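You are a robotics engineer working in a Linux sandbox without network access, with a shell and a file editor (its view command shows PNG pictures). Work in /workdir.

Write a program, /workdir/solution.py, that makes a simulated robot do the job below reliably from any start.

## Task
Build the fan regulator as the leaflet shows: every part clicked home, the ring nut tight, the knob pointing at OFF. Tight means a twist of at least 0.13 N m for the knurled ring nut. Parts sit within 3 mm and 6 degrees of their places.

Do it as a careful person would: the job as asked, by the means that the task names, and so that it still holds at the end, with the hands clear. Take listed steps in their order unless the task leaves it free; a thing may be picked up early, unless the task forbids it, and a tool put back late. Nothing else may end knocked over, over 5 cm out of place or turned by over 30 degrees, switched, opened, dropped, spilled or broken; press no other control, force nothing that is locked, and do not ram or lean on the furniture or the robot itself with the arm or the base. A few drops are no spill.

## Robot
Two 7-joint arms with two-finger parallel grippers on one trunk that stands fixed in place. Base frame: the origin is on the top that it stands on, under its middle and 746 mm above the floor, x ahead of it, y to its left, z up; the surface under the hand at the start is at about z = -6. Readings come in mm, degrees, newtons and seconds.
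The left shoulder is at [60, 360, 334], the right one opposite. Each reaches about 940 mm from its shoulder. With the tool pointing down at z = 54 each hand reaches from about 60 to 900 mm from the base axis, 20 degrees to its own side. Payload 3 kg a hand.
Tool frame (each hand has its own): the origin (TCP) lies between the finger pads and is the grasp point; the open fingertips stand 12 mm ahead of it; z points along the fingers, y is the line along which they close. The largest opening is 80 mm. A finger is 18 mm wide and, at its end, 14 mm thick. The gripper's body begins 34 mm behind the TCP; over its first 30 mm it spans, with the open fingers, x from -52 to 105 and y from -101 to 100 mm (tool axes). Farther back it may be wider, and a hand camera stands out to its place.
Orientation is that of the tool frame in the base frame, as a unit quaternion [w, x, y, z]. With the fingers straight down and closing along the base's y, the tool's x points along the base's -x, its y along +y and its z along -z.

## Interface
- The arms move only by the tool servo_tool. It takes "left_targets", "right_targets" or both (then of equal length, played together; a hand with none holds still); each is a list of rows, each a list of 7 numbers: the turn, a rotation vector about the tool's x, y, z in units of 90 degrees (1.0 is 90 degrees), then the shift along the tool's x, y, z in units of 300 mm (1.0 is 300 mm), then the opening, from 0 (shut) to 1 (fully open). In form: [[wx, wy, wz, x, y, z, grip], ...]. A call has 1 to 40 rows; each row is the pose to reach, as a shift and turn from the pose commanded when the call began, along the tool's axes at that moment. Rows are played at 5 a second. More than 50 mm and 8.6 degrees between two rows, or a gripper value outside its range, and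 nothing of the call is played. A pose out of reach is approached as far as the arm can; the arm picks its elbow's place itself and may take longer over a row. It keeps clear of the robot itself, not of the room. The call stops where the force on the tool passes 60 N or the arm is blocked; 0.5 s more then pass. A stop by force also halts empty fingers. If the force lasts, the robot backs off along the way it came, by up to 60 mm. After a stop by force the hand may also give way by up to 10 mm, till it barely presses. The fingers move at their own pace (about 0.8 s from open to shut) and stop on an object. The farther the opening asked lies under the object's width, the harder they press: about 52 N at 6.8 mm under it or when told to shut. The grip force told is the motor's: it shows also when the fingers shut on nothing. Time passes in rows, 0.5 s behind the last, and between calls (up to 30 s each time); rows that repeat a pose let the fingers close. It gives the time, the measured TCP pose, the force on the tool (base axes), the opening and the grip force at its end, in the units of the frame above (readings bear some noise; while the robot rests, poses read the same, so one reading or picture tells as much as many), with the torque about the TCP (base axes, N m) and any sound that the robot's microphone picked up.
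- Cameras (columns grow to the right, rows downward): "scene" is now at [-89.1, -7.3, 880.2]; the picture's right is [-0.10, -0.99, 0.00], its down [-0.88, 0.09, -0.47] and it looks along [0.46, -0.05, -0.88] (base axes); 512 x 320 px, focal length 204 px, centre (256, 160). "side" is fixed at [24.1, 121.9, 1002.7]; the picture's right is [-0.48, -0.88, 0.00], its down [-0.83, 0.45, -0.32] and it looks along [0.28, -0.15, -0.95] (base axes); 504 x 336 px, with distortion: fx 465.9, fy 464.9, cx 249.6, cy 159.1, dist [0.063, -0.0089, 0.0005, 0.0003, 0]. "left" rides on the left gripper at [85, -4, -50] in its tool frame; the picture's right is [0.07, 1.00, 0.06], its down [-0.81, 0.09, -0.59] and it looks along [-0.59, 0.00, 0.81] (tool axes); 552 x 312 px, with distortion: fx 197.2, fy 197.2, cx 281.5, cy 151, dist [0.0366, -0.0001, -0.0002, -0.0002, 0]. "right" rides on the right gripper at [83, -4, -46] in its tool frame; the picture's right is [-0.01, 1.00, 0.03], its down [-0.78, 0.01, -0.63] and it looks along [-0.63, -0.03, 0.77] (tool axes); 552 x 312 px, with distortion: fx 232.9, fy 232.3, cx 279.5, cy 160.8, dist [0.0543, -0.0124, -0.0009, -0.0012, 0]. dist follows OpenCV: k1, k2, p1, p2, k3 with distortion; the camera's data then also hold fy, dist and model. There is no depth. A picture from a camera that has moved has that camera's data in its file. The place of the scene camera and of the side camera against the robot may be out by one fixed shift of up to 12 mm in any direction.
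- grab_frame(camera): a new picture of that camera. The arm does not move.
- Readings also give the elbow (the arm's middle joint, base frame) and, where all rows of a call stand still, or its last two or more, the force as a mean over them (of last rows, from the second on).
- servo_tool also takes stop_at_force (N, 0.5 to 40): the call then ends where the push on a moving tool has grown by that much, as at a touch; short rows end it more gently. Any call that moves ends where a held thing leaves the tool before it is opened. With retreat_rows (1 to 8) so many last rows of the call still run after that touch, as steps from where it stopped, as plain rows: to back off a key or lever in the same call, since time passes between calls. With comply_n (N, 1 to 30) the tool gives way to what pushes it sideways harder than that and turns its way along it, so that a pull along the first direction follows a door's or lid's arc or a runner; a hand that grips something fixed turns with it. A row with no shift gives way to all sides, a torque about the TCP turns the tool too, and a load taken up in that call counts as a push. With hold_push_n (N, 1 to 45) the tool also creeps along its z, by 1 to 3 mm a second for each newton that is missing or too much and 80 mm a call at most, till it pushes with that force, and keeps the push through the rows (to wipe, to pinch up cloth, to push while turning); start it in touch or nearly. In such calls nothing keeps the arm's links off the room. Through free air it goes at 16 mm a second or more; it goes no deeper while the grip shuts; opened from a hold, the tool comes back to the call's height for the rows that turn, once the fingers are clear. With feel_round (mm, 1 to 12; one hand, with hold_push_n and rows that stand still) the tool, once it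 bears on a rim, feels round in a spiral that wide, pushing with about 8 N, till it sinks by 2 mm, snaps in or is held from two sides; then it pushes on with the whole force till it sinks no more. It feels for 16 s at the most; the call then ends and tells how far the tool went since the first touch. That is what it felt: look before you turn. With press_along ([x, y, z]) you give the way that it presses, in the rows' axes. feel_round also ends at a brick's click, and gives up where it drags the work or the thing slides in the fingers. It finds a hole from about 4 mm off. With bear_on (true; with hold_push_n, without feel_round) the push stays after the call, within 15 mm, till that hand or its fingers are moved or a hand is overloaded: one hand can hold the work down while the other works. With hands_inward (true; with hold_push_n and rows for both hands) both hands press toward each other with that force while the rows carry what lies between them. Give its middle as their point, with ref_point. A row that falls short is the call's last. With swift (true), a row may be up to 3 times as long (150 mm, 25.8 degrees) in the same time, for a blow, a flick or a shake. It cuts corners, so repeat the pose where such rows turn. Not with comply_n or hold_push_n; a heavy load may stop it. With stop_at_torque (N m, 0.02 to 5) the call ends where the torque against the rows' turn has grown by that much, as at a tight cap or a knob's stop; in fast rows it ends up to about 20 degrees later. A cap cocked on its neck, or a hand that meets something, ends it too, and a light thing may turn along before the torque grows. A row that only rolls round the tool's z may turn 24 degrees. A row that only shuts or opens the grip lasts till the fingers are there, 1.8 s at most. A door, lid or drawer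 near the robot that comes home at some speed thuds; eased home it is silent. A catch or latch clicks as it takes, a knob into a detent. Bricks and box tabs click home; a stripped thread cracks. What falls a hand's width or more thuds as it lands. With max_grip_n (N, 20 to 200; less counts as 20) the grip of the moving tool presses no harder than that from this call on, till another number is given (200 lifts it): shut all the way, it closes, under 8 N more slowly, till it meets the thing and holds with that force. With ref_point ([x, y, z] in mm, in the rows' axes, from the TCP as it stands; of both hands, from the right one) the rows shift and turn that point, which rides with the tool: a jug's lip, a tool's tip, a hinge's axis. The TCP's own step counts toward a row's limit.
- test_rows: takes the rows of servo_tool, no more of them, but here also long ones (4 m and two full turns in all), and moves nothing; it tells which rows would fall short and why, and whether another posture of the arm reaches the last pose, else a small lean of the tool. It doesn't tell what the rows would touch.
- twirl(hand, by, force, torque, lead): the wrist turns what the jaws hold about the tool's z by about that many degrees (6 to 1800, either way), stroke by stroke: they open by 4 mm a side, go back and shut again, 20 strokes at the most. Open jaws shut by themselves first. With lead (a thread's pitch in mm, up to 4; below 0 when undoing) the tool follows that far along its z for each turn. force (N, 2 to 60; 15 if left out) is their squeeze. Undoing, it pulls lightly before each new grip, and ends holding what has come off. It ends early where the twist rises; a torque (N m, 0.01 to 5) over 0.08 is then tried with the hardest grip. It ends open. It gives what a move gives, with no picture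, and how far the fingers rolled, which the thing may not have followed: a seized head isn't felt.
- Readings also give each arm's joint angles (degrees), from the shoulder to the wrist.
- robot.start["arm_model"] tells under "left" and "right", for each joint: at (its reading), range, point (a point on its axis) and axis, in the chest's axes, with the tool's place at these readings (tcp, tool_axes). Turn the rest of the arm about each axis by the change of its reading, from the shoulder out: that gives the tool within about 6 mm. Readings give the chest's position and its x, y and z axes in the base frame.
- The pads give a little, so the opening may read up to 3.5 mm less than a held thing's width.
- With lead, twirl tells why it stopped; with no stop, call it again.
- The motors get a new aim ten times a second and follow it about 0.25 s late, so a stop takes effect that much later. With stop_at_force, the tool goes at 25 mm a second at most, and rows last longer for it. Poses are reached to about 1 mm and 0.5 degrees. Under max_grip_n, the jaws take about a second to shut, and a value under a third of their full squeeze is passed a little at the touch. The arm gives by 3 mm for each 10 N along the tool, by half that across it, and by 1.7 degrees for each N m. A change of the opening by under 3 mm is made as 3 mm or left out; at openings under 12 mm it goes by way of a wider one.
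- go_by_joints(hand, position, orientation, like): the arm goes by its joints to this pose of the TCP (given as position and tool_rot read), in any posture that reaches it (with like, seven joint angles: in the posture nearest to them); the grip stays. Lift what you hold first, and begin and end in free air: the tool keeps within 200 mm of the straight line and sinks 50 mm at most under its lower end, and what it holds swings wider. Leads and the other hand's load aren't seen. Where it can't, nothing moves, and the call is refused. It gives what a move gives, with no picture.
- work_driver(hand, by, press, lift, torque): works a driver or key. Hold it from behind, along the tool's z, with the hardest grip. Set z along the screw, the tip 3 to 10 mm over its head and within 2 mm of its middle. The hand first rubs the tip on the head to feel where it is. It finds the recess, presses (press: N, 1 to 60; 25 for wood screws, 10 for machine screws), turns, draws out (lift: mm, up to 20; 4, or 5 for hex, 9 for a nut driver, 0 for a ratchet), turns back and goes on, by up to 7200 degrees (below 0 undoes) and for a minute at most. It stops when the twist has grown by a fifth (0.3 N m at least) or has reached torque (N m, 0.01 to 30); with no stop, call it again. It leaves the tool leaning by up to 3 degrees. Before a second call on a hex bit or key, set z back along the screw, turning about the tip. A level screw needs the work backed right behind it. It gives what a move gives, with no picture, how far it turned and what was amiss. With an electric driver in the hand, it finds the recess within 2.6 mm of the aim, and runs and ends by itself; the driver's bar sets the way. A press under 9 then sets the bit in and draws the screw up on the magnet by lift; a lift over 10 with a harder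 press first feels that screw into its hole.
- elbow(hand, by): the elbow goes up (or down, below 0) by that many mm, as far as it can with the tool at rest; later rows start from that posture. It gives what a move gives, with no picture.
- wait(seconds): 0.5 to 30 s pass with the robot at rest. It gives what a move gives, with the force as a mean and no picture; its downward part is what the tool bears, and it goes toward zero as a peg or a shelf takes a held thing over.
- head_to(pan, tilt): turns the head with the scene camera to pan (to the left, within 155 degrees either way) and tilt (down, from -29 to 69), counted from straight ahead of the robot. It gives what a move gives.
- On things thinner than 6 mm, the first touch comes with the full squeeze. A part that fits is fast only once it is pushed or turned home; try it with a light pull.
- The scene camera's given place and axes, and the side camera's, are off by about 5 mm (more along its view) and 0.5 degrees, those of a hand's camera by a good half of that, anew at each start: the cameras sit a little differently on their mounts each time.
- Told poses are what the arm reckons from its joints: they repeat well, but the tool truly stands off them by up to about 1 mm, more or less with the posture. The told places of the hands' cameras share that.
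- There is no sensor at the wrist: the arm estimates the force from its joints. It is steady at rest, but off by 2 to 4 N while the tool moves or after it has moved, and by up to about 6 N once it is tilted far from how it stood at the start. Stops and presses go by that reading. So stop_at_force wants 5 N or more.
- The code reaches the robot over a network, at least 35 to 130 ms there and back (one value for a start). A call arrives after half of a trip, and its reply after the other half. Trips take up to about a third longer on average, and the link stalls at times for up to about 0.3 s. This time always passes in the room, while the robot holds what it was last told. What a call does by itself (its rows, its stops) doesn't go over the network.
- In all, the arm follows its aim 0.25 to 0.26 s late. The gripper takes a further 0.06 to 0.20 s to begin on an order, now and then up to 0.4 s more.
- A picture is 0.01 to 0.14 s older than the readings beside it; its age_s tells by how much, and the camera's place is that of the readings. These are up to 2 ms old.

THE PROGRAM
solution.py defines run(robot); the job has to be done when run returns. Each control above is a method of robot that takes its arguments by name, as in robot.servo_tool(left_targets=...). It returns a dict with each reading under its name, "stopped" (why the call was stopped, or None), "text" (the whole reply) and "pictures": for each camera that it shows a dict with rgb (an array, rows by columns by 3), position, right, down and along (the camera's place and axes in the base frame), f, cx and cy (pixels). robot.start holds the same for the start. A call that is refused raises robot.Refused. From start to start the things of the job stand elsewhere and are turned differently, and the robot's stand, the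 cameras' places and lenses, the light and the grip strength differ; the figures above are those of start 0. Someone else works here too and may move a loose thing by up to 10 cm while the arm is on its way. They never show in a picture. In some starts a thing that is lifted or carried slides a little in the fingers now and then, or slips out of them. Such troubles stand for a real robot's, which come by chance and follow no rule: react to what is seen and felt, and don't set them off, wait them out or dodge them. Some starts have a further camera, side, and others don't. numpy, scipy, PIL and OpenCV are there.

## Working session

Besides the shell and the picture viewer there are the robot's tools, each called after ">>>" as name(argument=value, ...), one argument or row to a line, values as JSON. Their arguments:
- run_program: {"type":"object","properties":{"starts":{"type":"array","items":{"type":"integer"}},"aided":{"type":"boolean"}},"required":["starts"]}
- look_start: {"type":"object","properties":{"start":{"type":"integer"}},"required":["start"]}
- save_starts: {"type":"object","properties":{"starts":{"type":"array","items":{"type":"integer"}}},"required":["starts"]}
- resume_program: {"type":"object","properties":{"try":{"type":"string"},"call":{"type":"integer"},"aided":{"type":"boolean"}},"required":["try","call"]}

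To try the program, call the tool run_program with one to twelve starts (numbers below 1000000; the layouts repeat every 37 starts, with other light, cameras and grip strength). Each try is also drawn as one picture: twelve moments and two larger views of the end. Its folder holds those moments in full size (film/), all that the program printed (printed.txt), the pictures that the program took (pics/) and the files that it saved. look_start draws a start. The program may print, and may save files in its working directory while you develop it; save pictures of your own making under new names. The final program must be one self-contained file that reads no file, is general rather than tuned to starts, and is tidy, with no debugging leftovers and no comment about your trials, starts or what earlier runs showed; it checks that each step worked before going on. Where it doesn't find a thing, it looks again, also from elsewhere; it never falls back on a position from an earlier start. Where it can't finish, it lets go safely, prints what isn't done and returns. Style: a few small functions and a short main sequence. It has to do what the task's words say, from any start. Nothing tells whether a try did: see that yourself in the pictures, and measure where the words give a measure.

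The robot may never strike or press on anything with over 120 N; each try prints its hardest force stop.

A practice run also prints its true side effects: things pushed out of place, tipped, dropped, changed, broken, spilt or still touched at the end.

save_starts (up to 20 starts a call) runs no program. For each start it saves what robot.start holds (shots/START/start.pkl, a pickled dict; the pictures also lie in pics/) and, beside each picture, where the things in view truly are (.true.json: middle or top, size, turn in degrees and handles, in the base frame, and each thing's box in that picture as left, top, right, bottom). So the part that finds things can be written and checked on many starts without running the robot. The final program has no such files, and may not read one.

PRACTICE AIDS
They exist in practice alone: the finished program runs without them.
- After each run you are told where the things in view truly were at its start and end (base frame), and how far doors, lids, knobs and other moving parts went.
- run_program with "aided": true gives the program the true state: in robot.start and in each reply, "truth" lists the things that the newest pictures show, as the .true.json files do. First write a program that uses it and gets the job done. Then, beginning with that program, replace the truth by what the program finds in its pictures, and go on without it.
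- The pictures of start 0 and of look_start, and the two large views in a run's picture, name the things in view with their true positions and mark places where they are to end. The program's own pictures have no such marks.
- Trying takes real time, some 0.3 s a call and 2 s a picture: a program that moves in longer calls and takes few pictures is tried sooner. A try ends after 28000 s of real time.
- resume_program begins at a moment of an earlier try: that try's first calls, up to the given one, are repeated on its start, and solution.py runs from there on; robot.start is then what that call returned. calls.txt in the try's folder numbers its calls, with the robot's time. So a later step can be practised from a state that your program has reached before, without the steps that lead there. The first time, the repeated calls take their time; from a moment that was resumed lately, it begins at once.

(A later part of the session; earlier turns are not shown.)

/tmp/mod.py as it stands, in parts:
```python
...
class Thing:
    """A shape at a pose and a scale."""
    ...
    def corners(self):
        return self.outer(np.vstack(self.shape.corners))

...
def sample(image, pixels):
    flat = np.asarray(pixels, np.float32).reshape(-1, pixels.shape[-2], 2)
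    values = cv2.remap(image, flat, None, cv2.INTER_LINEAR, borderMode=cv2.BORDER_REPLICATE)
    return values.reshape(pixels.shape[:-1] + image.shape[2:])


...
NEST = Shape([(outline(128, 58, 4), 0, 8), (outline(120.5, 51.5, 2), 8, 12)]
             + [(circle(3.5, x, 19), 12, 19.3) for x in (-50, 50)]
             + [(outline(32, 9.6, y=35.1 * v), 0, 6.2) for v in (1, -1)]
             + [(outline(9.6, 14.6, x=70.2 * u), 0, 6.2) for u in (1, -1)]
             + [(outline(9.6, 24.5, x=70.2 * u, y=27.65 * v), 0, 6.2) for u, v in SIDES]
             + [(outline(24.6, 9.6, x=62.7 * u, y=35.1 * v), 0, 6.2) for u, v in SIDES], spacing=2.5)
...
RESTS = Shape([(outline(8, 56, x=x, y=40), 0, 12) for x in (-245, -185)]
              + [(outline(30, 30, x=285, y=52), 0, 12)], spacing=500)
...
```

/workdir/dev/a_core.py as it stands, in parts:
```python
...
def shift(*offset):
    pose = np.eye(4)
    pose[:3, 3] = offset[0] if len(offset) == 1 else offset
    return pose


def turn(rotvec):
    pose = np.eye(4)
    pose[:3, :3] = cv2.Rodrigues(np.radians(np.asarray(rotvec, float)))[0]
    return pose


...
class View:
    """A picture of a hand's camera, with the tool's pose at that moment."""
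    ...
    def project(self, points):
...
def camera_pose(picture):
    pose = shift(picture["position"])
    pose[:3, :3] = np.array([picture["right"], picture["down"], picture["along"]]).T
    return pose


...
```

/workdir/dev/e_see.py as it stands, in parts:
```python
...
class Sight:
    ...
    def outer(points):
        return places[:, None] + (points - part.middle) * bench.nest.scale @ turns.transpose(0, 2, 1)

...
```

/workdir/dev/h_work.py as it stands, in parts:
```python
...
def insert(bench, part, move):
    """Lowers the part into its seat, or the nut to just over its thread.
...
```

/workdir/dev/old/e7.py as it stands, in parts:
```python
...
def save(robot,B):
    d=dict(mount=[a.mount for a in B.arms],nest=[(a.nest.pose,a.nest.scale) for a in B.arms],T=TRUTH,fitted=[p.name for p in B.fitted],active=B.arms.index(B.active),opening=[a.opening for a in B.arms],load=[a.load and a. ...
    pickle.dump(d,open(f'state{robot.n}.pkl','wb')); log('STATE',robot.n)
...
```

>>> run_program(
  starts=[3012,3013,3014,3015,3016,3017,3018,3019,3020,3021,3022,3023],
)

```text
start 3012: the program ran to its end; ended at 3006 s after 1746 calls; force stops 0; side effects: none; picture: runs/076_start3012/film.png
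truly, at the start (base frame, mm): dial plate middle [358.0, -283.0, 18.0], turned 4.0 degrees; circuit board middle [435.0, 181.0, 19.0], turned -88.0 degrees; rotary switch middle [415.0, 334.0, 3.0], turned -6.0 degrees; large capacitor middle [419.0, 276.0, 10.0], turned 139.0 degrees; medium capacitor middle [482.0, -63.0, 4.0], turned -27.0 degrees; small capacitor middle [502.0, 31.0, -3.0], turned -4.0 degrees; ceramic resistor middle [284.0, 43.0, 9.0], turned -153.0 degrees; terminal block middle [263.0, -104.0, 10.0], turned 135.0 degrees; regulator cover middle [341.0, -163.0, 21.0], turned 38.0 degrees; knurled ring nut middle [183.0, -350.0, -3.0], turned -6.0 degrees; regulator knob middle [231.0, -116.0, 13.0], turned 81.0 degrees; fan regulator leaflet middle [622.0, -44.0, 126.0], turned -102.0 degrees; regulator base middle [364.0, -14.0, 14.0], turned -101.0 degrees; regulator kit board middle [355.0, -12.0, 5.0], turned -101.0 degrees
truly, at the end (base frame, mm): dial plate middle [364.0, -14.0, 43.0], turned -101.0 degrees; circuit board middle [364.0, -14.0, 19.0], turned -101.0 degrees; rotary switch middle [364.0, -14.0, 42.0], turned -101.0 degrees; large capacitor middle [369.0, 11.0, 27.0], turned 79.0 degrees; medium capacitor middle [373.0, 27.0, 26.0], turned 79.0 degrees; small capacitor middle [360.0, -36.0, 25.0], turned -101.0 degrees; ceramic resistor middle [358.0, -48.0, 26.0], turned -101.0 degrees; terminal block middle [355.0, -60.0, 26.0], turned 78.0 degrees; regulator cover middle [364.0, -14.0, 29.0], turned -101.0 degrees; knurled ring nut middle [364.0, -14.0, 49.0], turned 166.0 degrees; regulator knob middle [364.0, -14.0, 63.0], turned -101.0 degrees
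A part popped loose and clicked home again.
Looking again: the part slipped out.
Looking again: the part slipped out.
Looking again: the hand met something on its way down.
Looking again: the hand met something on its way down.
Looking again: the hand met something on its way down.
Looking again: the hand met something on its way down.
Looking again: the hand met something on its way down.
Looking again: the hand met something on its way down.
Looking again: the hand met something on its way down.
Looking again: the hand met something on its way down.
Looking again: the hand met something on its way down.
Looking again: the hand met something on its way down.
Looking again: the hand met something on its way down.

start 3013: the program ran to its end; ended at 1866 s after 1102 calls; force stops 0; side effects: none; picture: runs/076_start3013/film.png
truly, at the start (base frame, mm): dial plate middle [342.0, -216.0, 21.0], turned 169.0 degrees; circuit board middle [414.0, 256.0, 22.0], turned -117.0 degrees; rotary switch middle [183.0, 87.0, 9.0], turned -56.0 degrees; large capacitor middle [272.0, 116.0, 14.0], turned -177.0 degrees; medium capacitor middle [397.0, 169.0, 13.0], turned -90.0 degrees; small capacitor middle [324.0, 172.0, 12.0], turned -135.0 degrees; ceramic resistor middle [294.0, -329.0, 1.0], turned 130.0 degrees; terminal block middle [144.0, -121.0, 1.0], turned -54.0 degrees; regulator cover middle [317.0, -106.0, 24.0], turned 86.0 degrees; knurled ring nut middle [151.0, -260.0, 0.0], turned 36.0 degrees; regulator knob middle [251.0, -52.0, 16.0], turned -80.0 degrees; fan regulator leaflet middle [595.0, 57.0, 129.0], turned -101.0 degrees; regulator base middle [340.0, 62.0, 17.0], turned -99.0 degrees; regulator kit board middle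 [330.0, 64.0, 8.0], turned -99.0 degrees; yellow link plug middle [165.0, -410.0, 2.0], turned 38.0 degrees; yellow link lead middle [189.0, -492.0, -1.0]
truly, at the end (base frame, mm): dial plate middle [340.0, 62.0, 47.0], turned -100.0 degrees; circuit board middle [340.0, 62.0, 22.0], turned -100.0 degrees; rotary switch middle [340.0, 62.0, 46.0], turned 80.0 degrees; large capacitor middle [344.0, 87.0, 30.0], turned 80.0 degrees; medium capacitor middle [347.0, 104.0, 29.0], turned 80.0 degrees; small capacitor middle [336.0, 40.0, 29.0], turned 80.0 degrees; ceramic resistor middle [334.0, 28.0, 29.0], turned -100.0 degrees; terminal block middle [331.0, 15.0, 29.0], turned -99.0 degrees; regulator cover middle [340.0, 62.0, 32.0], turned -100.0 degrees; knurled ring nut middle [340.0, 62.0, 53.0], turned -145.0 degrees; regulator knob middle [340.0, 62.0, 67.0], turned -100.0 degrees
Looking again: the part slipped out.
Looking again: the part did not come up with the hand.
Looking again: the cover is not where it seemed to be.

start 3014: the program ran to its end; ended at 1668 s after 938 calls; force stops 0; side effects: none; picture: runs/076_start3014/film.png
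truly, at the start (base frame, mm): dial plate middle [433.0, -81.0, 18.0], turned 162.0 degrees; circuit board middle [338.0, 369.0, 19.0], turned 98.0 degrees; rotary switch middle [188.0, 133.0, 6.0], turned -21.0 degrees; large capacitor middle [210.0, 449.0, 10.0], turned -34.0 degrees; medium capacitor middle [465.0, 115.0, -2.0], turned -177.0 degrees; small capacitor middle [401.0, 277.0, 9.0], turned -44.0 degrees; ceramic resistor middle [375.0, -218.0, -2.0], turned -177.0 degrees; terminal block middle [235.0, 165.0, 10.0], turned -128.0 degrees; regulator cover middle [403.0, -6.0, 21.0], turned 19.0 degrees; knurled ring nut middle [292.0, -177.0, 4.0], turned -128.0 degrees; regulator knob middle [274.0, -18.0, 13.0], turned 173.0 degrees; fan regulator leaflet middle [592.0, 218.0, 126.0], turned -81.0 degrees; regulator base middle [339.0, 168.0, 14.0], turned -80.0 degrees; yellow link lead middle [377.0, -331.0, -4.0]; regulator kit board middle [330.0, 166.0, 5.0], turned -80.0 degrees; yellow link plug middle [343.0, -387.0, -2.0], turned 97.0 degrees
truly, at the end (base frame, mm): dial plate middle [339.0, 169.0, 43.0], turned -81.0 degrees; circuit board middle [339.0, 169.0, 19.0], turned -81.0 degrees; rotary switch middle [339.0, 169.0, 42.0], turned 99.0 degrees; large capacitor middle [335.0, 193.0, 27.0], turned -81.0 degrees; medium capacitor middle [332.0, 210.0, 26.0], turned -81.0 degrees; small capacitor middle [343.0, 146.0, 25.0], turned 98.0 degrees; ceramic resistor middle [345.0, 135.0, 26.0], turned 99.0 degrees; terminal block middle [347.0, 123.0, 26.0], turned 99.0 degrees; regulator cover middle [339.0, 169.0, 29.0], turned -81.0 degrees; knurled ring nut middle [339.0, 169.0, 49.0], turned -78.0 degrees; regulator knob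 middle [339.0, 169.0, 62.0], turned -80.0 degrees

start 3015: the program ran to its end; ended at 1737 s after 980 calls; force stops 0; side effects: none; picture: runs/076_start3015/film.png
truly, at the start (base frame, mm): dial plate middle [372.0, -157.0, 22.0], turned 165.0 degrees; circuit board middle [458.0, 314.0, 23.0], turned 89.0 degrees; rotary switch middle [397.0, 345.0, 21.0], turned -51.0 degrees; large capacitor middle [513.0, 368.0, 14.0], turned 147.0 degrees; medium capacitor middle [338.0, 163.0, 13.0], turned 75.0 degrees; small capacitor middle [461.0, 80.0, 12.0], turned -108.0 degrees; ceramic resistor middle [228.0, -71.0, 13.0], turned -3.0 degrees; terminal block middle [306.0, 184.0, 13.0], turned -137.0 degrees; regulator cover middle [368.0, -19.0, 25.0], turned 79.0 degrees; knurled ring nut middle [162.0, -205.0, 1.0], turned 96.0 degrees; regulator knob middle [222.0, -26.0, 17.0], turned 42.0 degrees; fan regulator leaflet middle [618.0, 58.0, 130.0], turned -100.0 degrees; regulator base middle [380.0, 122.0, 18.0], turned -102.0 degrees; regulator kit board middle [371.0, 124.0, 8.0], turned -102.0 degrees
truly, at the end (base frame, mm): dial plate middle [381.0, 122.0, 48.0], turned -102.0 degrees; circuit board middle [381.0, 122.0, 23.0], turned -103.0 degrees; rotary switch middle [381.0, 122.0, 46.0], turned 77.0 degrees; large capacitor middle [386.0, 147.0, 31.0], turned -103.0 degrees; medium capacitor middle [390.0, 164.0, 30.0], turned -103.0 degrees; small capacitor middle [376.0, 99.0, 29.0], turned -101.0 degrees; ceramic resistor middle [373.0, 88.0, 30.0], turned -103.0 degrees; terminal block middle [370.0, 75.0, 30.0], turned -103.0 degrees; regulator cover middle [381.0, 122.0, 33.0], turned -103.0 degrees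; knurled ring nut middle [381.0, 122.0, 54.0], turned 77.0 degrees; regulator knob middle [381.0, 122.0, 68.0], turned -105.0 degrees

start 3016: the program ran to its end; ended at 1560 s after 896 calls; force stops 0; side effects: none; picture: runs/076_start3016/film.png
truly, at the start (base frame, mm): dial plate middle [436.0, -256.0, 18.0], turned 5.0 degrees; circuit board middle [374.0, 243.0, 19.0], turned 127.0 degrees; rotary switch middle [220.0, 23.0, 8.0], turned -157.0 degrees; large capacitor middle [231.0, 318.0, 10.0], turned 66.0 degrees; medium capacitor middle [451.0, 136.0, 9.0], turned 20.0 degrees; small capacitor middle [455.0, -304.0, 8.0], turned 105.0 degrees; ceramic resistor middle [260.0, -200.0, 9.0], turned 120.0 degrees; terminal block middle [419.0, 124.0, 9.0], turned -63.0 degrees; regulator cover middle [397.0, -146.0, 21.0], turned -45.0 degrees; knurled ring nut middle [255.0, -291.0, 8.0], turned 101.0 degrees; regulator knob middle [235.0, -60.0, 13.0], turned -93.0 degrees; fan regulator leaflet middle [606.0, 89.0, 125.0], turned -85.0 degrees; yellow link lead middle [373.0, -521.0, -6.0]; yellow link plug middle [302.0, -467.0, -3.0], turned 60.0 degrees; yellow link plug middle [306.0, -519.0, -3.0], turned 56.0 degrees; regulator base middle [358.0, 22.0, 14.0], turned -85.0 degrees
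truly, at the end (base frame, mm): dial plate middle [358.0, 22.0, 45.0], turned -86.0 degrees; circuit board middle [359.0, 22.0, 19.0], turned -85.0 degrees; rotary switch middle [359.0, 22.0, 44.0], turned -85.0 degrees; large capacitor middle [356.0, 49.0, 28.0], turned 95.0 degrees; medium capacitor middle [355.0, 67.0, 27.0], turned 95.0 degrees; ceramic resistor middle [361.0, -14.0, 26.0], turned -85.0 degrees; terminal block middle [363.0, -28.0, 26.0], turned 95.0 degrees; regulator cover middle [359.0, 22.0, 29.0], turned -85.0 degrees; knurled ring nut middle [359.0, 22.0, 51.0], turned -114.0 degrees; regulator knob middle [359.0, 22.0, 66.0], turned -86.0 degrees

start 3017: the program ran to its end; ended at 2255 s after 1334 calls; force stops 0; side effects: none; picture: runs/076_start3017/film.png
truly, at the start (base frame, mm): dial plate middle [405.0, -137.0, 23.0], turned -178.0 degrees; circuit board middle [336.0, 365.0, 24.0], turned 122.0 degrees; rotary switch middle [253.0, 138.0, 22.0], turned 87.0 degrees; large capacitor middle [351.0, 462.0, 15.0], turned -89.0 degrees; medium capacitor middle [337.0, 27.0, 14.0], turned 64.0 degrees; small capacitor middle [415.0, 250.0, 13.0], turned 19.0 degrees; ceramic resistor middle [466.0, -178.0, 13.0], turned -3.0 degrees; terminal block middle [194.0, -29.0, 2.0], turned -118.0 degrees; regulator cover middle [405.0, 122.0, 26.0], turned -89.0 degrees; knurled ring nut middle [233.0, -130.0, 13.0], turned 20.0 degrees; regulator knob middle [168.0, 50.0, 6.0], turned -170.0 degrees; fan regulator leaflet middle [558.0, 104.0, 129.0], turned -84.0 degrees; yellow link lead middle [352.0, -388.0, -1.0]; yellow link plug middle [304.0, -379.0, 2.0], turned 122.0 degrees; regulator base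 middle [323.0, 142.0, 19.0], turned -84.0 degrees
truly, at the end (base frame, mm): dial plate middle [322.0, 141.0, 50.0], turned -84.0 degrees; circuit board middle [323.0, 142.0, 24.0], turned -83.0 degrees; rotary switch middle [323.0, 142.0, 48.0], turned 97.0 degrees; large capacitor middle [320.0, 169.0, 32.0], turned -83.0 degrees; medium capacitor middle [318.0, 186.0, 31.0], turned 97.0 degrees; small capacitor middle [325.0, 118.0, 30.0], turned -83.0 degrees; ceramic resistor middle [327.0, 106.0, 31.0], turned -84.0 degrees; terminal block middle [328.0, 92.0, 31.0], turned 97.0 degrees; regulator cover middle [323.0, 142.0, 34.0], turned -83.0 degrees; knurled ring nut middle [323.0, 142.0, 56.0], turned 147.0 degrees; regulator knob middle [323.0, 142.0, 70.0], turned -82.0 degrees
Looking again: the part slipped out.
Looking again: the small capacitor is not where it seemed to be.
Looking again: the hand met something on its way down.
Looking again: the hand met something on its way down.
Looking again: the part did not come up with the hand.

start 3018: the program ran to its end; ended at 1476 s after 856 calls; force stops 0; side effects: none; picture: runs/076_start3018/film.png
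truly, at the start (base frame, mm): dial plate middle [384.0, -179.0, 22.0], turned 163.0 degrees; circuit board middle [441.0, 302.0, 23.0], turned -89.0 degrees; rotary switch middle [230.0, -93.0, 21.0], turned -133.0 degrees; large capacitor middle [294.0, 426.0, 14.0], turned 67.0 degrees; medium capacitor middle [325.0, -126.0, 13.0], turned -135.0 degrees; small capacitor middle [396.0, 244.0, 12.0], turned -164.0 degrees; ceramic resistor middle [465.0, -243.0, 1.0], turned 70.0 degrees; terminal block middle [294.0, 91.0, 13.0], turned 4.0 degrees; regulator cover middle [421.0, -57.0, 25.0], turned 53.0 degrees; knurled ring nut middle [172.0, -176.0, 0.0], turned 156.0 degrees; regulator knob middle [199.0, -46.0, 5.0], turned -101.0 degrees; fan regulator leaflet middle [620.0, 83.0, 129.0], turned -100.0 degrees; regulator base middle [370.0, 102.0, 18.0], turned -98.0 degrees; yellow link lead middle [257.0, -375.0, 0.0]; regulator kit board middle [360.0, 103.0, 8.0], turned -98.0 degrees; yellow link plug middle [221.0, -439.0, 1.0], turned 104.0 degrees
truly, at the end (base frame, mm): dial plate middle [369.0, 102.0, 48.0], turned -98.0 degrees; circuit board middle [370.0, 102.0, 23.0], turned -98.0 degrees; rotary switch middle [370.0, 102.0, 47.0], turned 82.0 degrees; large capacitor middle [373.0, 128.0, 31.0], turned -97.0 degrees; medium capacitor middle [376.0, 145.0, 30.0], turned 82.0 degrees; small capacitor middle [367.0, 79.0, 29.0], turned 83.0 degrees; ceramic resistor middle [365.0, 67.0, 30.0], turned 82.0 degrees; terminal block middle [363.0, 54.0, 30.0], turned -98.0 degrees; regulator cover middle [370.0, 102.0, 33.0], turned -98.0 degrees; knurled ring nut middle [370.0, 102.0, 54.0], turned 22.0 degrees; regulator knob middle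 [370.0, 102.0, 68.0], turned -96.0 degrees

start 3019: the program ran to its end; ended at 1539 s after 921 calls; force stops 0; side effects: none; picture: runs/076_start3019/film.png
truly, at the start (base frame, mm): dial plate middle [420.0, -314.0, 23.0], turned -14.0 degrees; circuit board middle [395.0, 172.0, 24.0], turned 92.0 degrees; rotary switch middle [288.0, 273.0, 22.0], turned -161.0 degrees; large capacitor middle [195.0, 217.0, 4.0], turned 160.0 degrees; medium capacitor middle [299.0, 188.0, 14.0], turned 123.0 degrees; small capacitor middle [369.0, -194.0, 14.0], turned 152.0 degrees; ceramic resistor middle [366.0, -284.0, 14.0], turned 147.0 degrees; terminal block middle [367.0, -381.0, 14.0], turned -101.0 degrees; regulator cover middle [456.0, -18.0, 26.0], turned -85.0 degrees; knurled ring nut middle [292.0, -347.0, 13.0], turned -76.0 degrees; regulator knob middle [211.0, -161.0, 12.0], turned -94.0 degrees; fan regulator leaflet middle [611.0, 53.0, 130.0], turned -89.0 degrees; yellow link lead middle [338.0, -548.0, 0.0]; regulator base middle [363.0, -40.0, 19.0], turned -89.0 degrees; regulator kit board middle [353.0, -40.0, 10.0], turned -89.0 degrees
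truly, at the end (base frame, mm): dial plate middle [363.0, -41.0, 50.0], turned -88.0 degrees; circuit board middle [363.0, -40.0, 24.0], turned -89.0 degrees; rotary switch middle [364.0, -41.0, 48.0], turned -89.0 degrees; large capacitor middle [363.0, -14.0, 33.0], turned 92.0 degrees; medium capacitor middle [362.0, 4.0, 32.0], turned 92.0 degrees; small capacitor middle [364.0, -64.0, 31.0], turned 91.0 degrees; ceramic resistor middle [364.0, -76.0, 31.0], turned 92.0 degrees; terminal block middle [365.0, -89.0, 31.0], turned -89.0 degrees; regulator cover middle [363.0, -40.0, 34.0], turned -89.0 degrees; knurled ring nut middle [364.0, -41.0, 56.0], turned 101.0 degrees; regulator knob middle [364.0, -41.0, 70.0], turned -88.0 degrees
A part popped loose and clicked home again.

start 3020: the program ran to its end; ended at 1507 s after 894 calls; force stops 0; side effects: none; picture: runs/076_start3020/film.png
truly, at the start (base frame, mm): dial plate middle [427.0, -231.0, 20.0], turned 180.0 degrees; circuit board middle [358.0, 248.0, 21.0], turned 100.0 degrees; rotary switch middle [270.0, 256.0, 19.0], turned 48.0 degrees; large capacitor middle [248.0, 333.0, 13.0], turned 48.0 degrees; medium capacitor middle [347.0, 142.0, 12.0], turned -114.0 degrees; small capacitor middle [418.0, 128.0, 11.0], turned -161.0 degrees; ceramic resistor middle [235.0, 15.0, 11.0], turned -70.0 degrees; terminal block middle [192.0, 44.0, 0.0], turned -168.0 degrees; regulator cover middle [387.0, -92.0, 24.0], turned -169.0 degrees; knurled ring nut middle [240.0, -376.0, -1.0], turned 178.0 degrees; regulator knob middle [216.0, -86.0, 10.0], turned -167.0 degrees; fan regulator leaflet middle [596.0, 90.0, 128.0], turned -86.0 degrees; regulator base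 middle [345.0, 33.0, 16.0], turned -83.0 degrees; regulator kit board middle [335.0, 32.0, 7.0], turned -83.0 degrees
truly, at the end (base frame, mm): dial plate middle [345.0, 33.0, 47.0], turned -83.0 degrees; circuit board middle [346.0, 33.0, 21.0], turned -83.0 degrees; rotary switch middle [346.0, 33.0, 45.0], turned 97.0 degrees; large capacitor middle [343.0, 59.0, 30.0], turned -83.0 degrees; medium capacitor middle [341.0, 76.0, 29.0], turned -84.0 degrees; small capacitor middle [348.0, 10.0, 28.0], turned -83.0 degrees; ceramic resistor middle [350.0, -2.0, 28.0], turned -83.0 degrees; terminal block middle [351.0, -15.0, 28.0], turned 97.0 degrees; regulator cover middle [346.0, 33.0, 31.0], turned -83.0 degrees; knurled ring nut middle [346.0, 33.0, 52.0], turned -9.0 degrees; regulator knob middle [346.0, 33.0, 66.0], turned -83.0 degrees

start 3021: the program ran to its end; ended at 1748 s after 1012 calls; force stops 0; side effects: none; picture: runs/076_start3021/film.png
truly, at the start (base frame, mm): dial plate middle [331.0, -269.0, 17.0], turned -14.0 degrees; circuit board middle [417.0, 198.0, 18.0], turned -92.0 degrees; rotary switch middle [348.0, 334.0, 16.0], turned 73.0 degrees; large capacitor middle [298.0, 248.0, 9.0], turned 140.0 degrees; medium capacitor middle [469.0, 29.0, -3.0], turned -45.0 degrees; small capacitor middle [450.0, 83.0, 7.0], turned -14.0 degrees; ceramic resistor middle [182.0, -47.0, 2.0], turned -152.0 degrees; terminal block middle [410.0, -361.0, -3.0], turned -100.0 degrees; regulator cover middle [362.0, -142.0, 20.0], turned -19.0 degrees; knurled ring nut middle [185.0, -222.0, 7.0], turned -157.0 degrees; regulator knob middle [217.0, -137.0, 12.0], turned 21.0 degrees; fan regulator leaflet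 middle [592.0, -33.0, 125.0], turned -99.0 degrees; regulator base middle [338.0, 10.0, 13.0], turned -101.0 degrees; regulator kit board middle [329.0, 12.0, 4.0], turned -101.0 degrees
truly, at the end (base frame, mm): dial plate middle [339.0, 10.0, 43.0], turned -103.0 degrees; circuit board middle [339.0, 10.0, 18.0], turned -102.0 degrees; rotary switch middle [339.0, 10.0, 41.0], turned 79.0 degrees; large capacitor middle [344.0, 35.0, 26.0], turned 78.0 degrees; medium capacitor middle [348.0, 52.0, 25.0], turned 78.0 degrees; small capacitor middle [335.0, -12.0, 24.0], turned -102.0 degrees; ceramic resistor middle [332.0, -24.0, 25.0], turned -102.0 degrees; terminal block middle [330.0, -36.0, 25.0], turned 78.0 degrees; regulator cover middle [339.0, 10.0, 28.0], turned -102.0 degrees; knurled ring nut middle [339.0, 10.0, 48.0], turned -30.0 degrees; regulator knob middle [339.0, 10.0, 62.0], turned -102.0 degrees
Looking again: the part did not come up with the hand.
Looking again: the part did not come up with the hand.
A part popped loose and was not heard to click home again.

start 3022: the program ran to its end; ended at 1755 s after 1049 calls; force stops 0; side effects: none; picture: runs/076_start3022/film.png
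truly, at the start (base frame, mm): dial plate middle [393.0, -256.0, 24.0], turned 25.0 degrees; circuit board middle [369.0, 219.0, 24.0], turned 94.0 degrees; rotary switch middle [302.0, 276.0, 23.0], turned -19.0 degrees; large capacitor middle [217.0, 261.0, 16.0], turned 32.0 degrees; medium capacitor middle [308.0, -276.0, 15.0], turned 150.0 degrees; small capacitor middle [456.0, 172.0, 3.0], turned 65.0 degrees; ceramic resistor middle [182.0, -177.0, 3.0], turned 13.0 degrees; terminal block middle [435.0, -2.0, 15.0], turned 7.0 degrees; regulator cover middle [348.0, -152.0, 27.0], turned 178.0 degrees; knurled ring nut middle [209.0, -337.0, 2.0], turned -20.0 degrees; regulator knob middle [230.0, -59.0, 19.0], turned 132.0 degrees; fan regulator leaflet middle [589.0, 66.0, 132.0], turned -91.0 degrees; yellow link lead middle [305.0, -526.0, 3.0]; regulator base middle [337.0, 12.0, 20.0], turned -89.0 degrees; regulator kit board middle [327.0, 12.0, 10.0], turned -89.0 degrees; yellow link plug middle [230.0, -532.0, 4.0], turned 92.0 degrees
truly, at the end (base frame, mm): dial plate middle [338.0, 11.0, 49.0], turned -88.0 degrees; circuit board middle [337.0, 11.0, 25.0], turned -88.0 degrees; rotary switch middle [337.0, 11.0, 48.0], turned 92.0 degrees; large capacitor middle [336.0, 37.0, 33.0], turned -88.0 degrees; medium capacitor middle [336.0, 54.0, 32.0], turned 92.0 degrees; small capacitor middle [338.0, -11.0, 31.0], turned -89.0 degrees; ceramic resistor middle [338.0, -23.0, 31.0], turned 92.0 degrees; terminal block middle [339.0, -36.0, 31.0], turned 91.0 degrees; regulator cover middle [337.0, 11.0, 34.0], turned -88.0 degrees; knurled ring nut middle [337.0, 11.0, 55.0], turned -62.0 degrees; regulator knob middle [337.0, 11.0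, 69.0], turned -89.0 degrees
Looking again: the small capacitor is not where it seemed to be.

start 3023: the program ran to its end; ended at 1699 s after 960 calls; force stops 0; side effects: none; picture: runs/076_start3023/film.png
truly, at the start (base frame, mm): dial plate middle [346.0, -330.0, 23.0], turned -38.0 degrees; circuit board middle [433.0, 154.0, 24.0], turned -130.0 degrees; rotary switch middle [301.0, 179.0, 22.0], turned -109.0 degrees; large capacitor middle [456.0, 241.0, 15.0], turned 23.0 degrees; medium capacitor middle [282.0, 8.0, 14.0], turned 44.0 degrees; small capacitor middle [366.0, 103.0, 13.0], turned 123.0 degrees; ceramic resistor middle [259.0, -353.0, 14.0], turned 171.0 degrees; terminal block middle [163.0, -207.0, 2.0], turned 23.0 degrees; regulator cover middle [328.0, -203.0, 26.0], turned -129.0 degrees; knurled ring nut middle [216.0, -396.0, 1.0], turned 11.0 degrees; regulator knob middle [222.0, -123.0, 18.0], turned -70.0 degrees; fan regulator leaflet middle [586.0, -45.0, 130.0], turned -102.0 degrees; regulator base middle [350.0, -43.0, 19.0], turned -102.0 degrees; regulator kit board middle [340.0, -41.0, 9.0], turned -102.0 degrees; yellow link lead middle [212.0, -525.0, -1.0]; yellow link plug middle [181.0, -566.0, 2.0], turned 88.0 degrees
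truly, at the end (base frame, mm): dial plate middle [351.0, -43.0, 50.0], turned -102.0 degrees; circuit board middle [351.0, -43.0, 24.0], turned -102.0 degrees; rotary switch middle [351.0, -43.0, 49.0], turned 78.0 degrees; large capacitor middle [356.0, -17.0, 33.0], turned 78.0 degrees; medium capacitor middle [360.0, 1.0, 32.0], turned 78.0 degrees; small capacitor middle [346.0, -66.0, 31.0], turned 79.0 degrees; ceramic resistor middle [343.0, -78.0, 31.0], turned -102.0 degrees; terminal block middle [341.0, -91.0, 31.0], turned 78.0 degrees; regulator cover middle [351.0, -43.0, 34.0], turned -102.0 degrees; knurled ring nut middle [351.0, -43.0, 56.0], turned -39.0 degrees; regulator knob middle [351.0, -43.0, 70.0], turned -101.0 degrees
Looking again: the rotary switch is not where it seemed to be.
```

```bash
cd /workdir/dev; cat > /tmp/mont.py <<'E'
import glob,sys
from PIL import Image, ImageDraw
d=sys.argv[1]; a,b,st=map(int,sys.argv[2:5]); cols=int(sys.argv[5]) if len(sys.argv)>5 else 4
f=sorted(glob.glob('/workdir/runs/'+d+'/pics/*.png'),key=lambda s:int(s.split('/')[-1].split('_')[0]))
f=[x for x in f if a<=int(x.split('/')[-1].split('_')[0])<=b][::st][:cols*5]
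w,h=460,260
W=Image.new('RGB',(w*cols,h*((len(f)+cols-1)//cols)))
for i,x in enumerate(f):
    im=Image.open(x).convert('RGB').resize((w,h)); ImageDraw.Draw(im).text((4,4),x.split('/')[-1],fill=(255,255,0)); W.paste(im,(w*(i%cols),h*(i//cols)))
W.save('/tmp/m.png')
E
for r in 076_start3012 076_start3016 076_start3021; do echo $r; ls ../runs/$r/pics/*.png | sed 's/.*\///; s/.png//; s/_left/l/; s/_right/r/' | sort -n | tr '\n' ' '; echo; grep twirl ../runs/$r/calls.txt; done
```

```text
076_start3012
000_scene 000_side 000l 000r 011r 015r 018r 021r 031l 034l 037l 041l 044l 048l 051l 055l 059l 063l 080r 084r 087r 091r 096r 101r 107r 111r 114r 125r 144r 148r 152r 181l 185l 188l 208l 211l 214l 219l 222l 230l 233l 242r 245r 248r 251r 255r 258r 261r 281r 284r 288r 298r 316r 319r 323r 330r 333r 336r 353r 356r 359r 379r 382r 386r 396r 403r 407r 411r 414r 417r 421r 438r 441r 445r 450r 453r 456r 459r 467l 470l 474l 477l 480l 483l 487l 500l 503l 506l 512l 515l 518l 526l 536r 539r 542r 545r 549r 552r 555r 564r 567r 573r 577r 580r 583r 586r 595l 598l 601l 604l 608l 611l 615l 623l 626l 630l 633l 637l 640l 643l 651r 654r 657r 660r 663r 666r 671r 680r 683r 687r 690r 693r 696r 699r 711l 714l 719l 722l 725l 728l 731l 741l 744l 747l 752l 755l 758l 761l 772r 775r 778r 781r 785r 788r 791r 800r 803r 806r 810r 813r 816r 819r 831l 834l 837l 842l 845l 848l 851l 859l 863l 867l 875l 878l 884l 887l 897r 900r 903r 906r 913r 916r 920r 928r 931r 935r 939r 942r 950r 953r 961l 964l 968l 971l 974l 977l 981l 989l 992l 995l 998l 1001l 1005l 1008l 1018r 1021r 1024r 1027r 1030r 1033r 1037r 1047r 1051r 1054r 1058r 1061r 1064r 1067r 1077l 1080l 1083l 1086l 1089l 1092l 1095l 1104l 1107l 1110l 1116l 1119l 1122l 1125l 1134r 1137r 1140r 1146r 1149r 1152r 1156r 1181r 1184r 1187r 1199r 1210r 1213r 1217r 1221r 1224r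 1227r 1246r 1249r 1252r 1262r 1277r 1280r 1284r 1287r 1290r 1293r 1311r 1314r 1317r 1337r 1340r 1343r 1352r 1359r 1363r 1367r 1370r 1373r 1376r 1395r 1398r 1401r 1423r 1426r 1430r 1442r 1449r 1452r 1456r 1459r 1462r 1465r 1488r 1508r 1511r 1515r 1527l 1530l 1535l 1550l 1567l 1570l 1573l 1584r 1587r 1591r 1607l 1611l 1616l 1631l 1762l 1765l 1768l 1772l 1776l 1780l 1789l 1805l 1808l 1811l 
1654 2823.3 s twirl
1669 2856.6 s twirl
1682 2896.6 s twirl
1687 2916.9 s twirl
076_start3016
000_scene 000_side 000l 000r 011r 014r 017r 025r 040l 044l 047l 050l 054l 058l 061l 065l 070l 074l 089r 093r 096r 100r 105r 110r 114r 117r 122r 133r 145r 149r 153r 157r 160r 164r 185r 188r 192r 200r 220r 223r 228r 231r 234r 237r 261r 264r 269r 283r 297r 300r 305r 308r 311r 315r 334r 337r 340r 365r 368r 372r 385r 402r 406r 410r 413r 417r 421r 439r 442r 446r 466r 469r 474r 492r 496r 500r 511l 525l 528l 532l 535l 538l 541l 566r 569r 573r 585r 596r 599r 603r 607r 610r 613r 641r 644r 648r 658r 672r 675r 679r 682r 685r 688r 697r 709r 712r 716r 719r 722r 725r 734r 752r 755r 759r 765l 769l 772l 787l 902l 905l 909l 912l 915l 918l 927l 945l 948l 953l 
825 1426.2 s twirl
835 1460.2 s twirl
839 1474.8 s twirl
076_start3021
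000_scene 000_side 000l 000r 012r 016r 021r 025r 034l 037l 040l 044l 047l 051l 054l 058l 063l 068l 081r 085r 088r 092r 097r 101r 105r 109r 112r 123r 146r 150r 154r 159r 162r 166r 181r 185r 189r 193r 196r 199r 202r 213l 216l 219l 222l 235r 238r 241r 254r 271r 274r 279r 282r 285r 288r 313r 316r 319r 329r 341r 345r 349r 353r 357r 360r 378r 381r 384r 401r 404r 407r 417r 431r 435r 439r 442r 445r 448r 466r 469r 473r 483r 499r 502r 507r 517l 520l 523l 548l 551l 555l 568l 571l 575l 578l 581l 585l 589l 595r 598r 601r 604r 607r 610r 615r 633r 636r 641r 653r 661r 664r 668r 671r 675r 678r 698r 701r 705r 722r 725r 728r 737r 748r 751r 755r 758r 761r 764r 773r 785r 788r 792r 804l 807l 811l 823l 836l 839l 842l 845l 849l 853l 873l 990l 993l 998l 1021l 1024l 1028l 1041l 1062l 1065l 1068l 
900 1543.5 s twirl
910 1572.6 s twirl
919 1605.4 s twirl
925 1620.9 s twirl
```

```bash
cd /workdir/dev; python3 /tmp/mont.py 076_start3012 379 1160 10; cp /tmp/m.png /tmp/m1.png; python3 /tmp/mont.py 076_start3016 672 679 1 3; cp /tmp/m.png /tmp/m2.png; sed -n 835,965p ../runs/076_start3021/calls.txt | awk '{printf "%s:%.0f:%s ", $1,$2,substr($4,1,5)}'
```

```text
835:1378:servo 836:1379:servo 837:1386:servo 838:1387:servo 839:1388:servo 840:1395:servo 841:1396:servo 842:1402:servo 843:1403:servo 844:1404:servo 845:1404:servo 846:1405:servo 847:1406:servo 848:1407:servo 849:1414:servo 850:1415:servo 851:1421:servo 852:1422:servo 853:1424:servo 854:1430:servo 855:1432:servo 856:1439:servo 857:1440:servo 858:1441:servo 859:1442:servo 860:1443:servo 861:1450:servo 862:1451:servo 863:1457:servo 864:1458:servo 865:1460:servo 866:1466:servo 867:1467:servo 868:1474:servo 869:1475:servo 870:1476:servo 871:1477:servo 872:1477:servo 873:1478:servo 874:1479:servo 875:1480:servo 876:1488:servo 877:1489:servo 878:1490:servo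 879:1497:servo 880:1498:servo 881:1499:servo 882:1507:servo 883:1507:servo 884:1509:servo 885:1515:servo 886:1516:servo 887:1517:servo 888:1518:servo 889:1518:servo 890:1520:servo 891:1527:servo 892:1528:servo 893:1530:servo 894:1533:servo 895:1534:servo 896:1535:servo 897:1536:servo 898:1536:servo 899:1537:servo 900:1544:twirl 901:1544:servo 902:1550:servo 903:1551:servo 904:1552:servo 905:1558:servo 906:1560:servo 907:1564:servo 908:1565:servo 909:1566:servo 910:1573:twirl 911:1573:servo 912:1579:servo 913:1580:servo 914:1581:servo 915:1588:servo 916:1589:servo 917:1593:servo 918:1594:servo 919:1605:twirl 920:1606:servo 921:1607:servo 922:1608:servo 923:1609:servo 924:1609:servo 925:1621:twirl 926:1622:servo 927:1623:servo 928:1624:test_ 929:1625:servo 930:1625:grab_ 931:1626:test_ 932:1630:servo 933:1630:grab_ 934:1630:test_ 935:1638:servo 936:1639:servo 937:1640:grab_ 938:1641:servo 939:1641:test_ 940:1646:servo 941:1647:servo 942:1648:servo 943:1649:servo 944:1650:servo 945:1651:servo 946:1652:servo 947:1653:servo 948:1654:servo 949:1654:test_ 950:1656:servo 951:1657:servo 952:1659:servo 953:1660:servo 954:1661:servo 955:1662:servo 956:1663:servo 957:1664:servo 958:1665:test_ 959:1668:servo 960:1668:grab_ 961:1668:test_ 962:1673:servo 963:1673:grab_ 964:1673:test_ 965:1680:servo 
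```

View /tmp/m1.png

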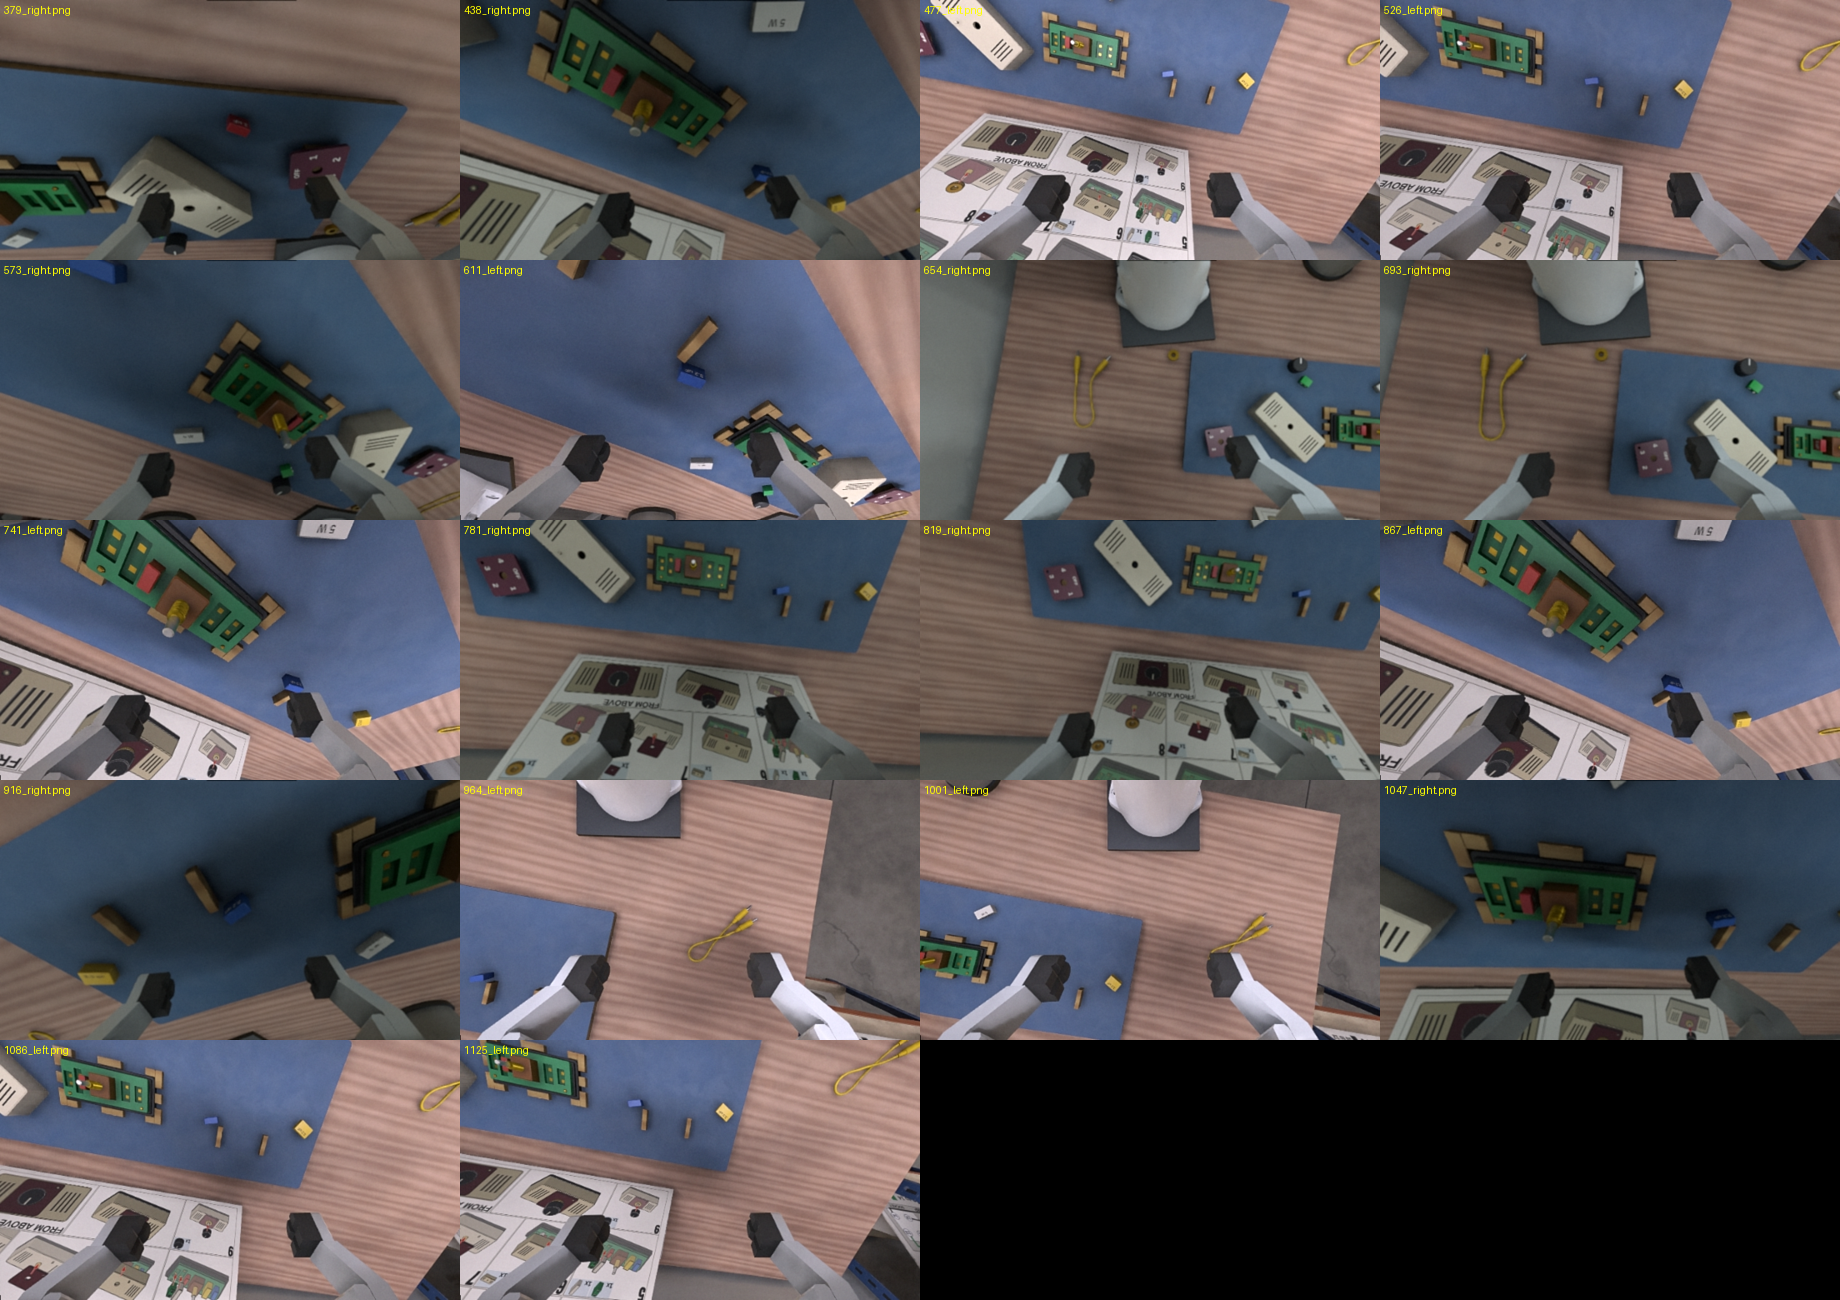

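View /tmp/m2.png

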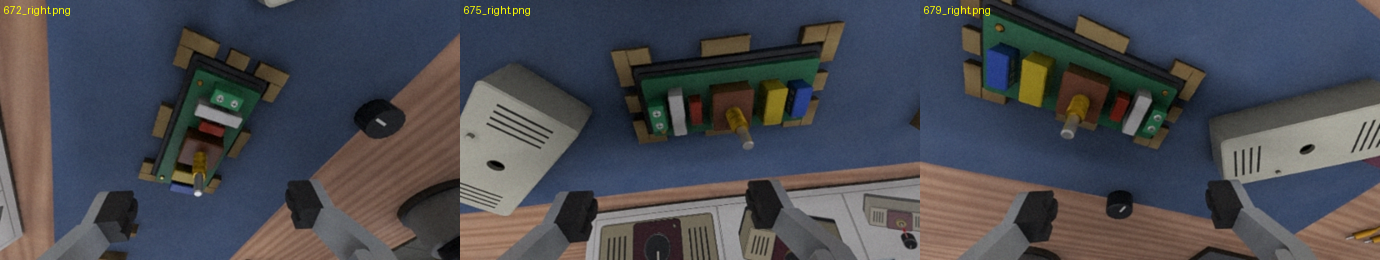

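```bash
cd /workdir/dev; cat ../runs/076_start3012/pics/611_left.json | head -c 700; echo; cat util.py | head -40; cat > /tmp/rest.py <<'E'
import json,sys,numpy as np,cv2
sys.path.insert(0,'/workdir'); import solution as M, types
from PIL import Image
def view(d,n):
    p=json.load(open(f'/workdir/runs/{d}/pics/{n}.json')); p['rgb']=np.array(Image.open(f'/workdir/runs/{d}/pics/{n}.png').convert('RGB'))
    arm=types.SimpleNamespace(width=80,mount=np.eye(4)); return M.View(p,M.camera_pose(p),arm)
nest=M.Thing(M.NEST,M.shift(364,-14,14-0.94*9.6)@M.turn(-101*M.Z),0.94)
out=[]
for n in ['477_left','526_left','781_right','611_left','916_right']:
    v=view('076_start3012',n)
    g=np.mgrid[-300:100:0.25,100:-60:-0.25,10:11].T.reshape(640,1600,3)
    im=M.sample(v.rgb,v.project(nest.outer(g))).clip(0,255).astype(np.uint8).copy()
    for c in M.RESTS.corners+M.NEST.corners[:1]:
        q=c[:len(c)//2,:2]; cv2.polylines(im,[np.int32(np.c_[(q[:,0]+300)*4,(100-q[:,1])*4])],True,(255,0,0),1)
    out.append(cv2.resize(im,(900,360)))
out.append(0*out[0])
Image.fromarray(np.vstack([np.hstack(out[i:i+2]) for i in (0,2,4)])).save('/tmp/m.png')
E
python3 /tmp/rest.py
```

```text
{"position": [472.3, 172.5, 128.1], "right": [0.5138, -0.8575, 0.0255], "down": [-0.6755, -0.3862, 0.6283], "along": [-0.5289, -0.34, -0.7776], "f": 199.7, "cx": 283.3, "cy": 154.2, "fy": 199.8, "dist": [0.0573, -0.0159, -0.0019, -0.0004, 0], "model": "radial", "age_s": 0.042}
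import pickle,glob,types,numpy as np,cv2
np.set_printoptions(suppress=True,linewidth=200,precision=2)
from mont import mont,load
class A:
    def __init__(s,**k): s.__dict__.update(k)
def views_of(S,View,told=True):
    arms={}
    out=[]
    for s in S:
        a=arms.setdefault(s['side'],A(side=s['side'],mount=s['told'],told_mount=s['told'],width=80))
        if not told: a.mount=s['mount']
        a.width=s['width']; v=View(s['pic'],s['tool'],a); v.tag=s['tag']; v.truth=s.get('truth'); out.append(v)
    return out,arms
def rect(v,T,w,h,res):
    xs,ys=np.meshgrid(np.arange(-w/2,w/2,res),np.arange(h/2,-h/2,-res))
    P=np.stack([xs,ys,0*xs],-1)@T[:3,:3].T+T[:3,3]
    uv=v.project(P).astype(np.float32)
    return np.clip(cv2.remap(v.rgb,uv[...,0],uv[...,1],cv2.INTER_CUBIC),0,255).astype(np.uint8)
def grid(im,w,h,res,step=10):
    im=im.copy()
    for x in np.arange(-(w//2//step)*step,w/2,step):
        for y in np.arange(-(h//2//step)*step,h/2,step):
            cv2.drawMarker(im,(int(round((x+w/2)/res)),int(round((h/2-y)/res))),(255,0,255) if x or y else (255,255,0),cv2.MARKER_CROSS,5)
    return im
def gam(x,g=0.6): return (255*(np.clip(x,0,255)/255.)**g).astype(np.uint8)
def overlay(M,v,thing,half=60,scale=4,others=(),g=0.7,hh=None):
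    hh=hh or half
    e,o=thing.shape.seen_edges(thing.inner(v.camera[:3,3])); P=thing.outer(e[:,:3]); ok=M.in_sight(v,P,others)
    c=v.project(thing.outer((thing.shape.low+thing.shape.high)/2)); c=np.round(c)-[half,hh]
    A=np.array([[scale,0,-c[0]*scale],[0,scale,-c[1]*scale]],float)
    im=gam(cv2.warpAffine(v.rgb,A,(int(2*half*scale),int(2*hh*scale)),flags=cv2.INTER_CUBIC),g)
    for p in (v.project(P[ok])-c)*scale: cv2.circle(im,(int(round(p[0])),int(round(p[1]))),1 if scale>3 else 0,(255,0,255),-1)
    return im[::-1,::-1].copy()
def module(*files):
    m=types.ModuleType('m'); src=''.join(open('/workdir/dev/'+f).read() for f in files); open('/tmp/mod.py','w').write(src); exec(compile(src,'/tmp/mod.py','exec'),m.__dict__); return m
```

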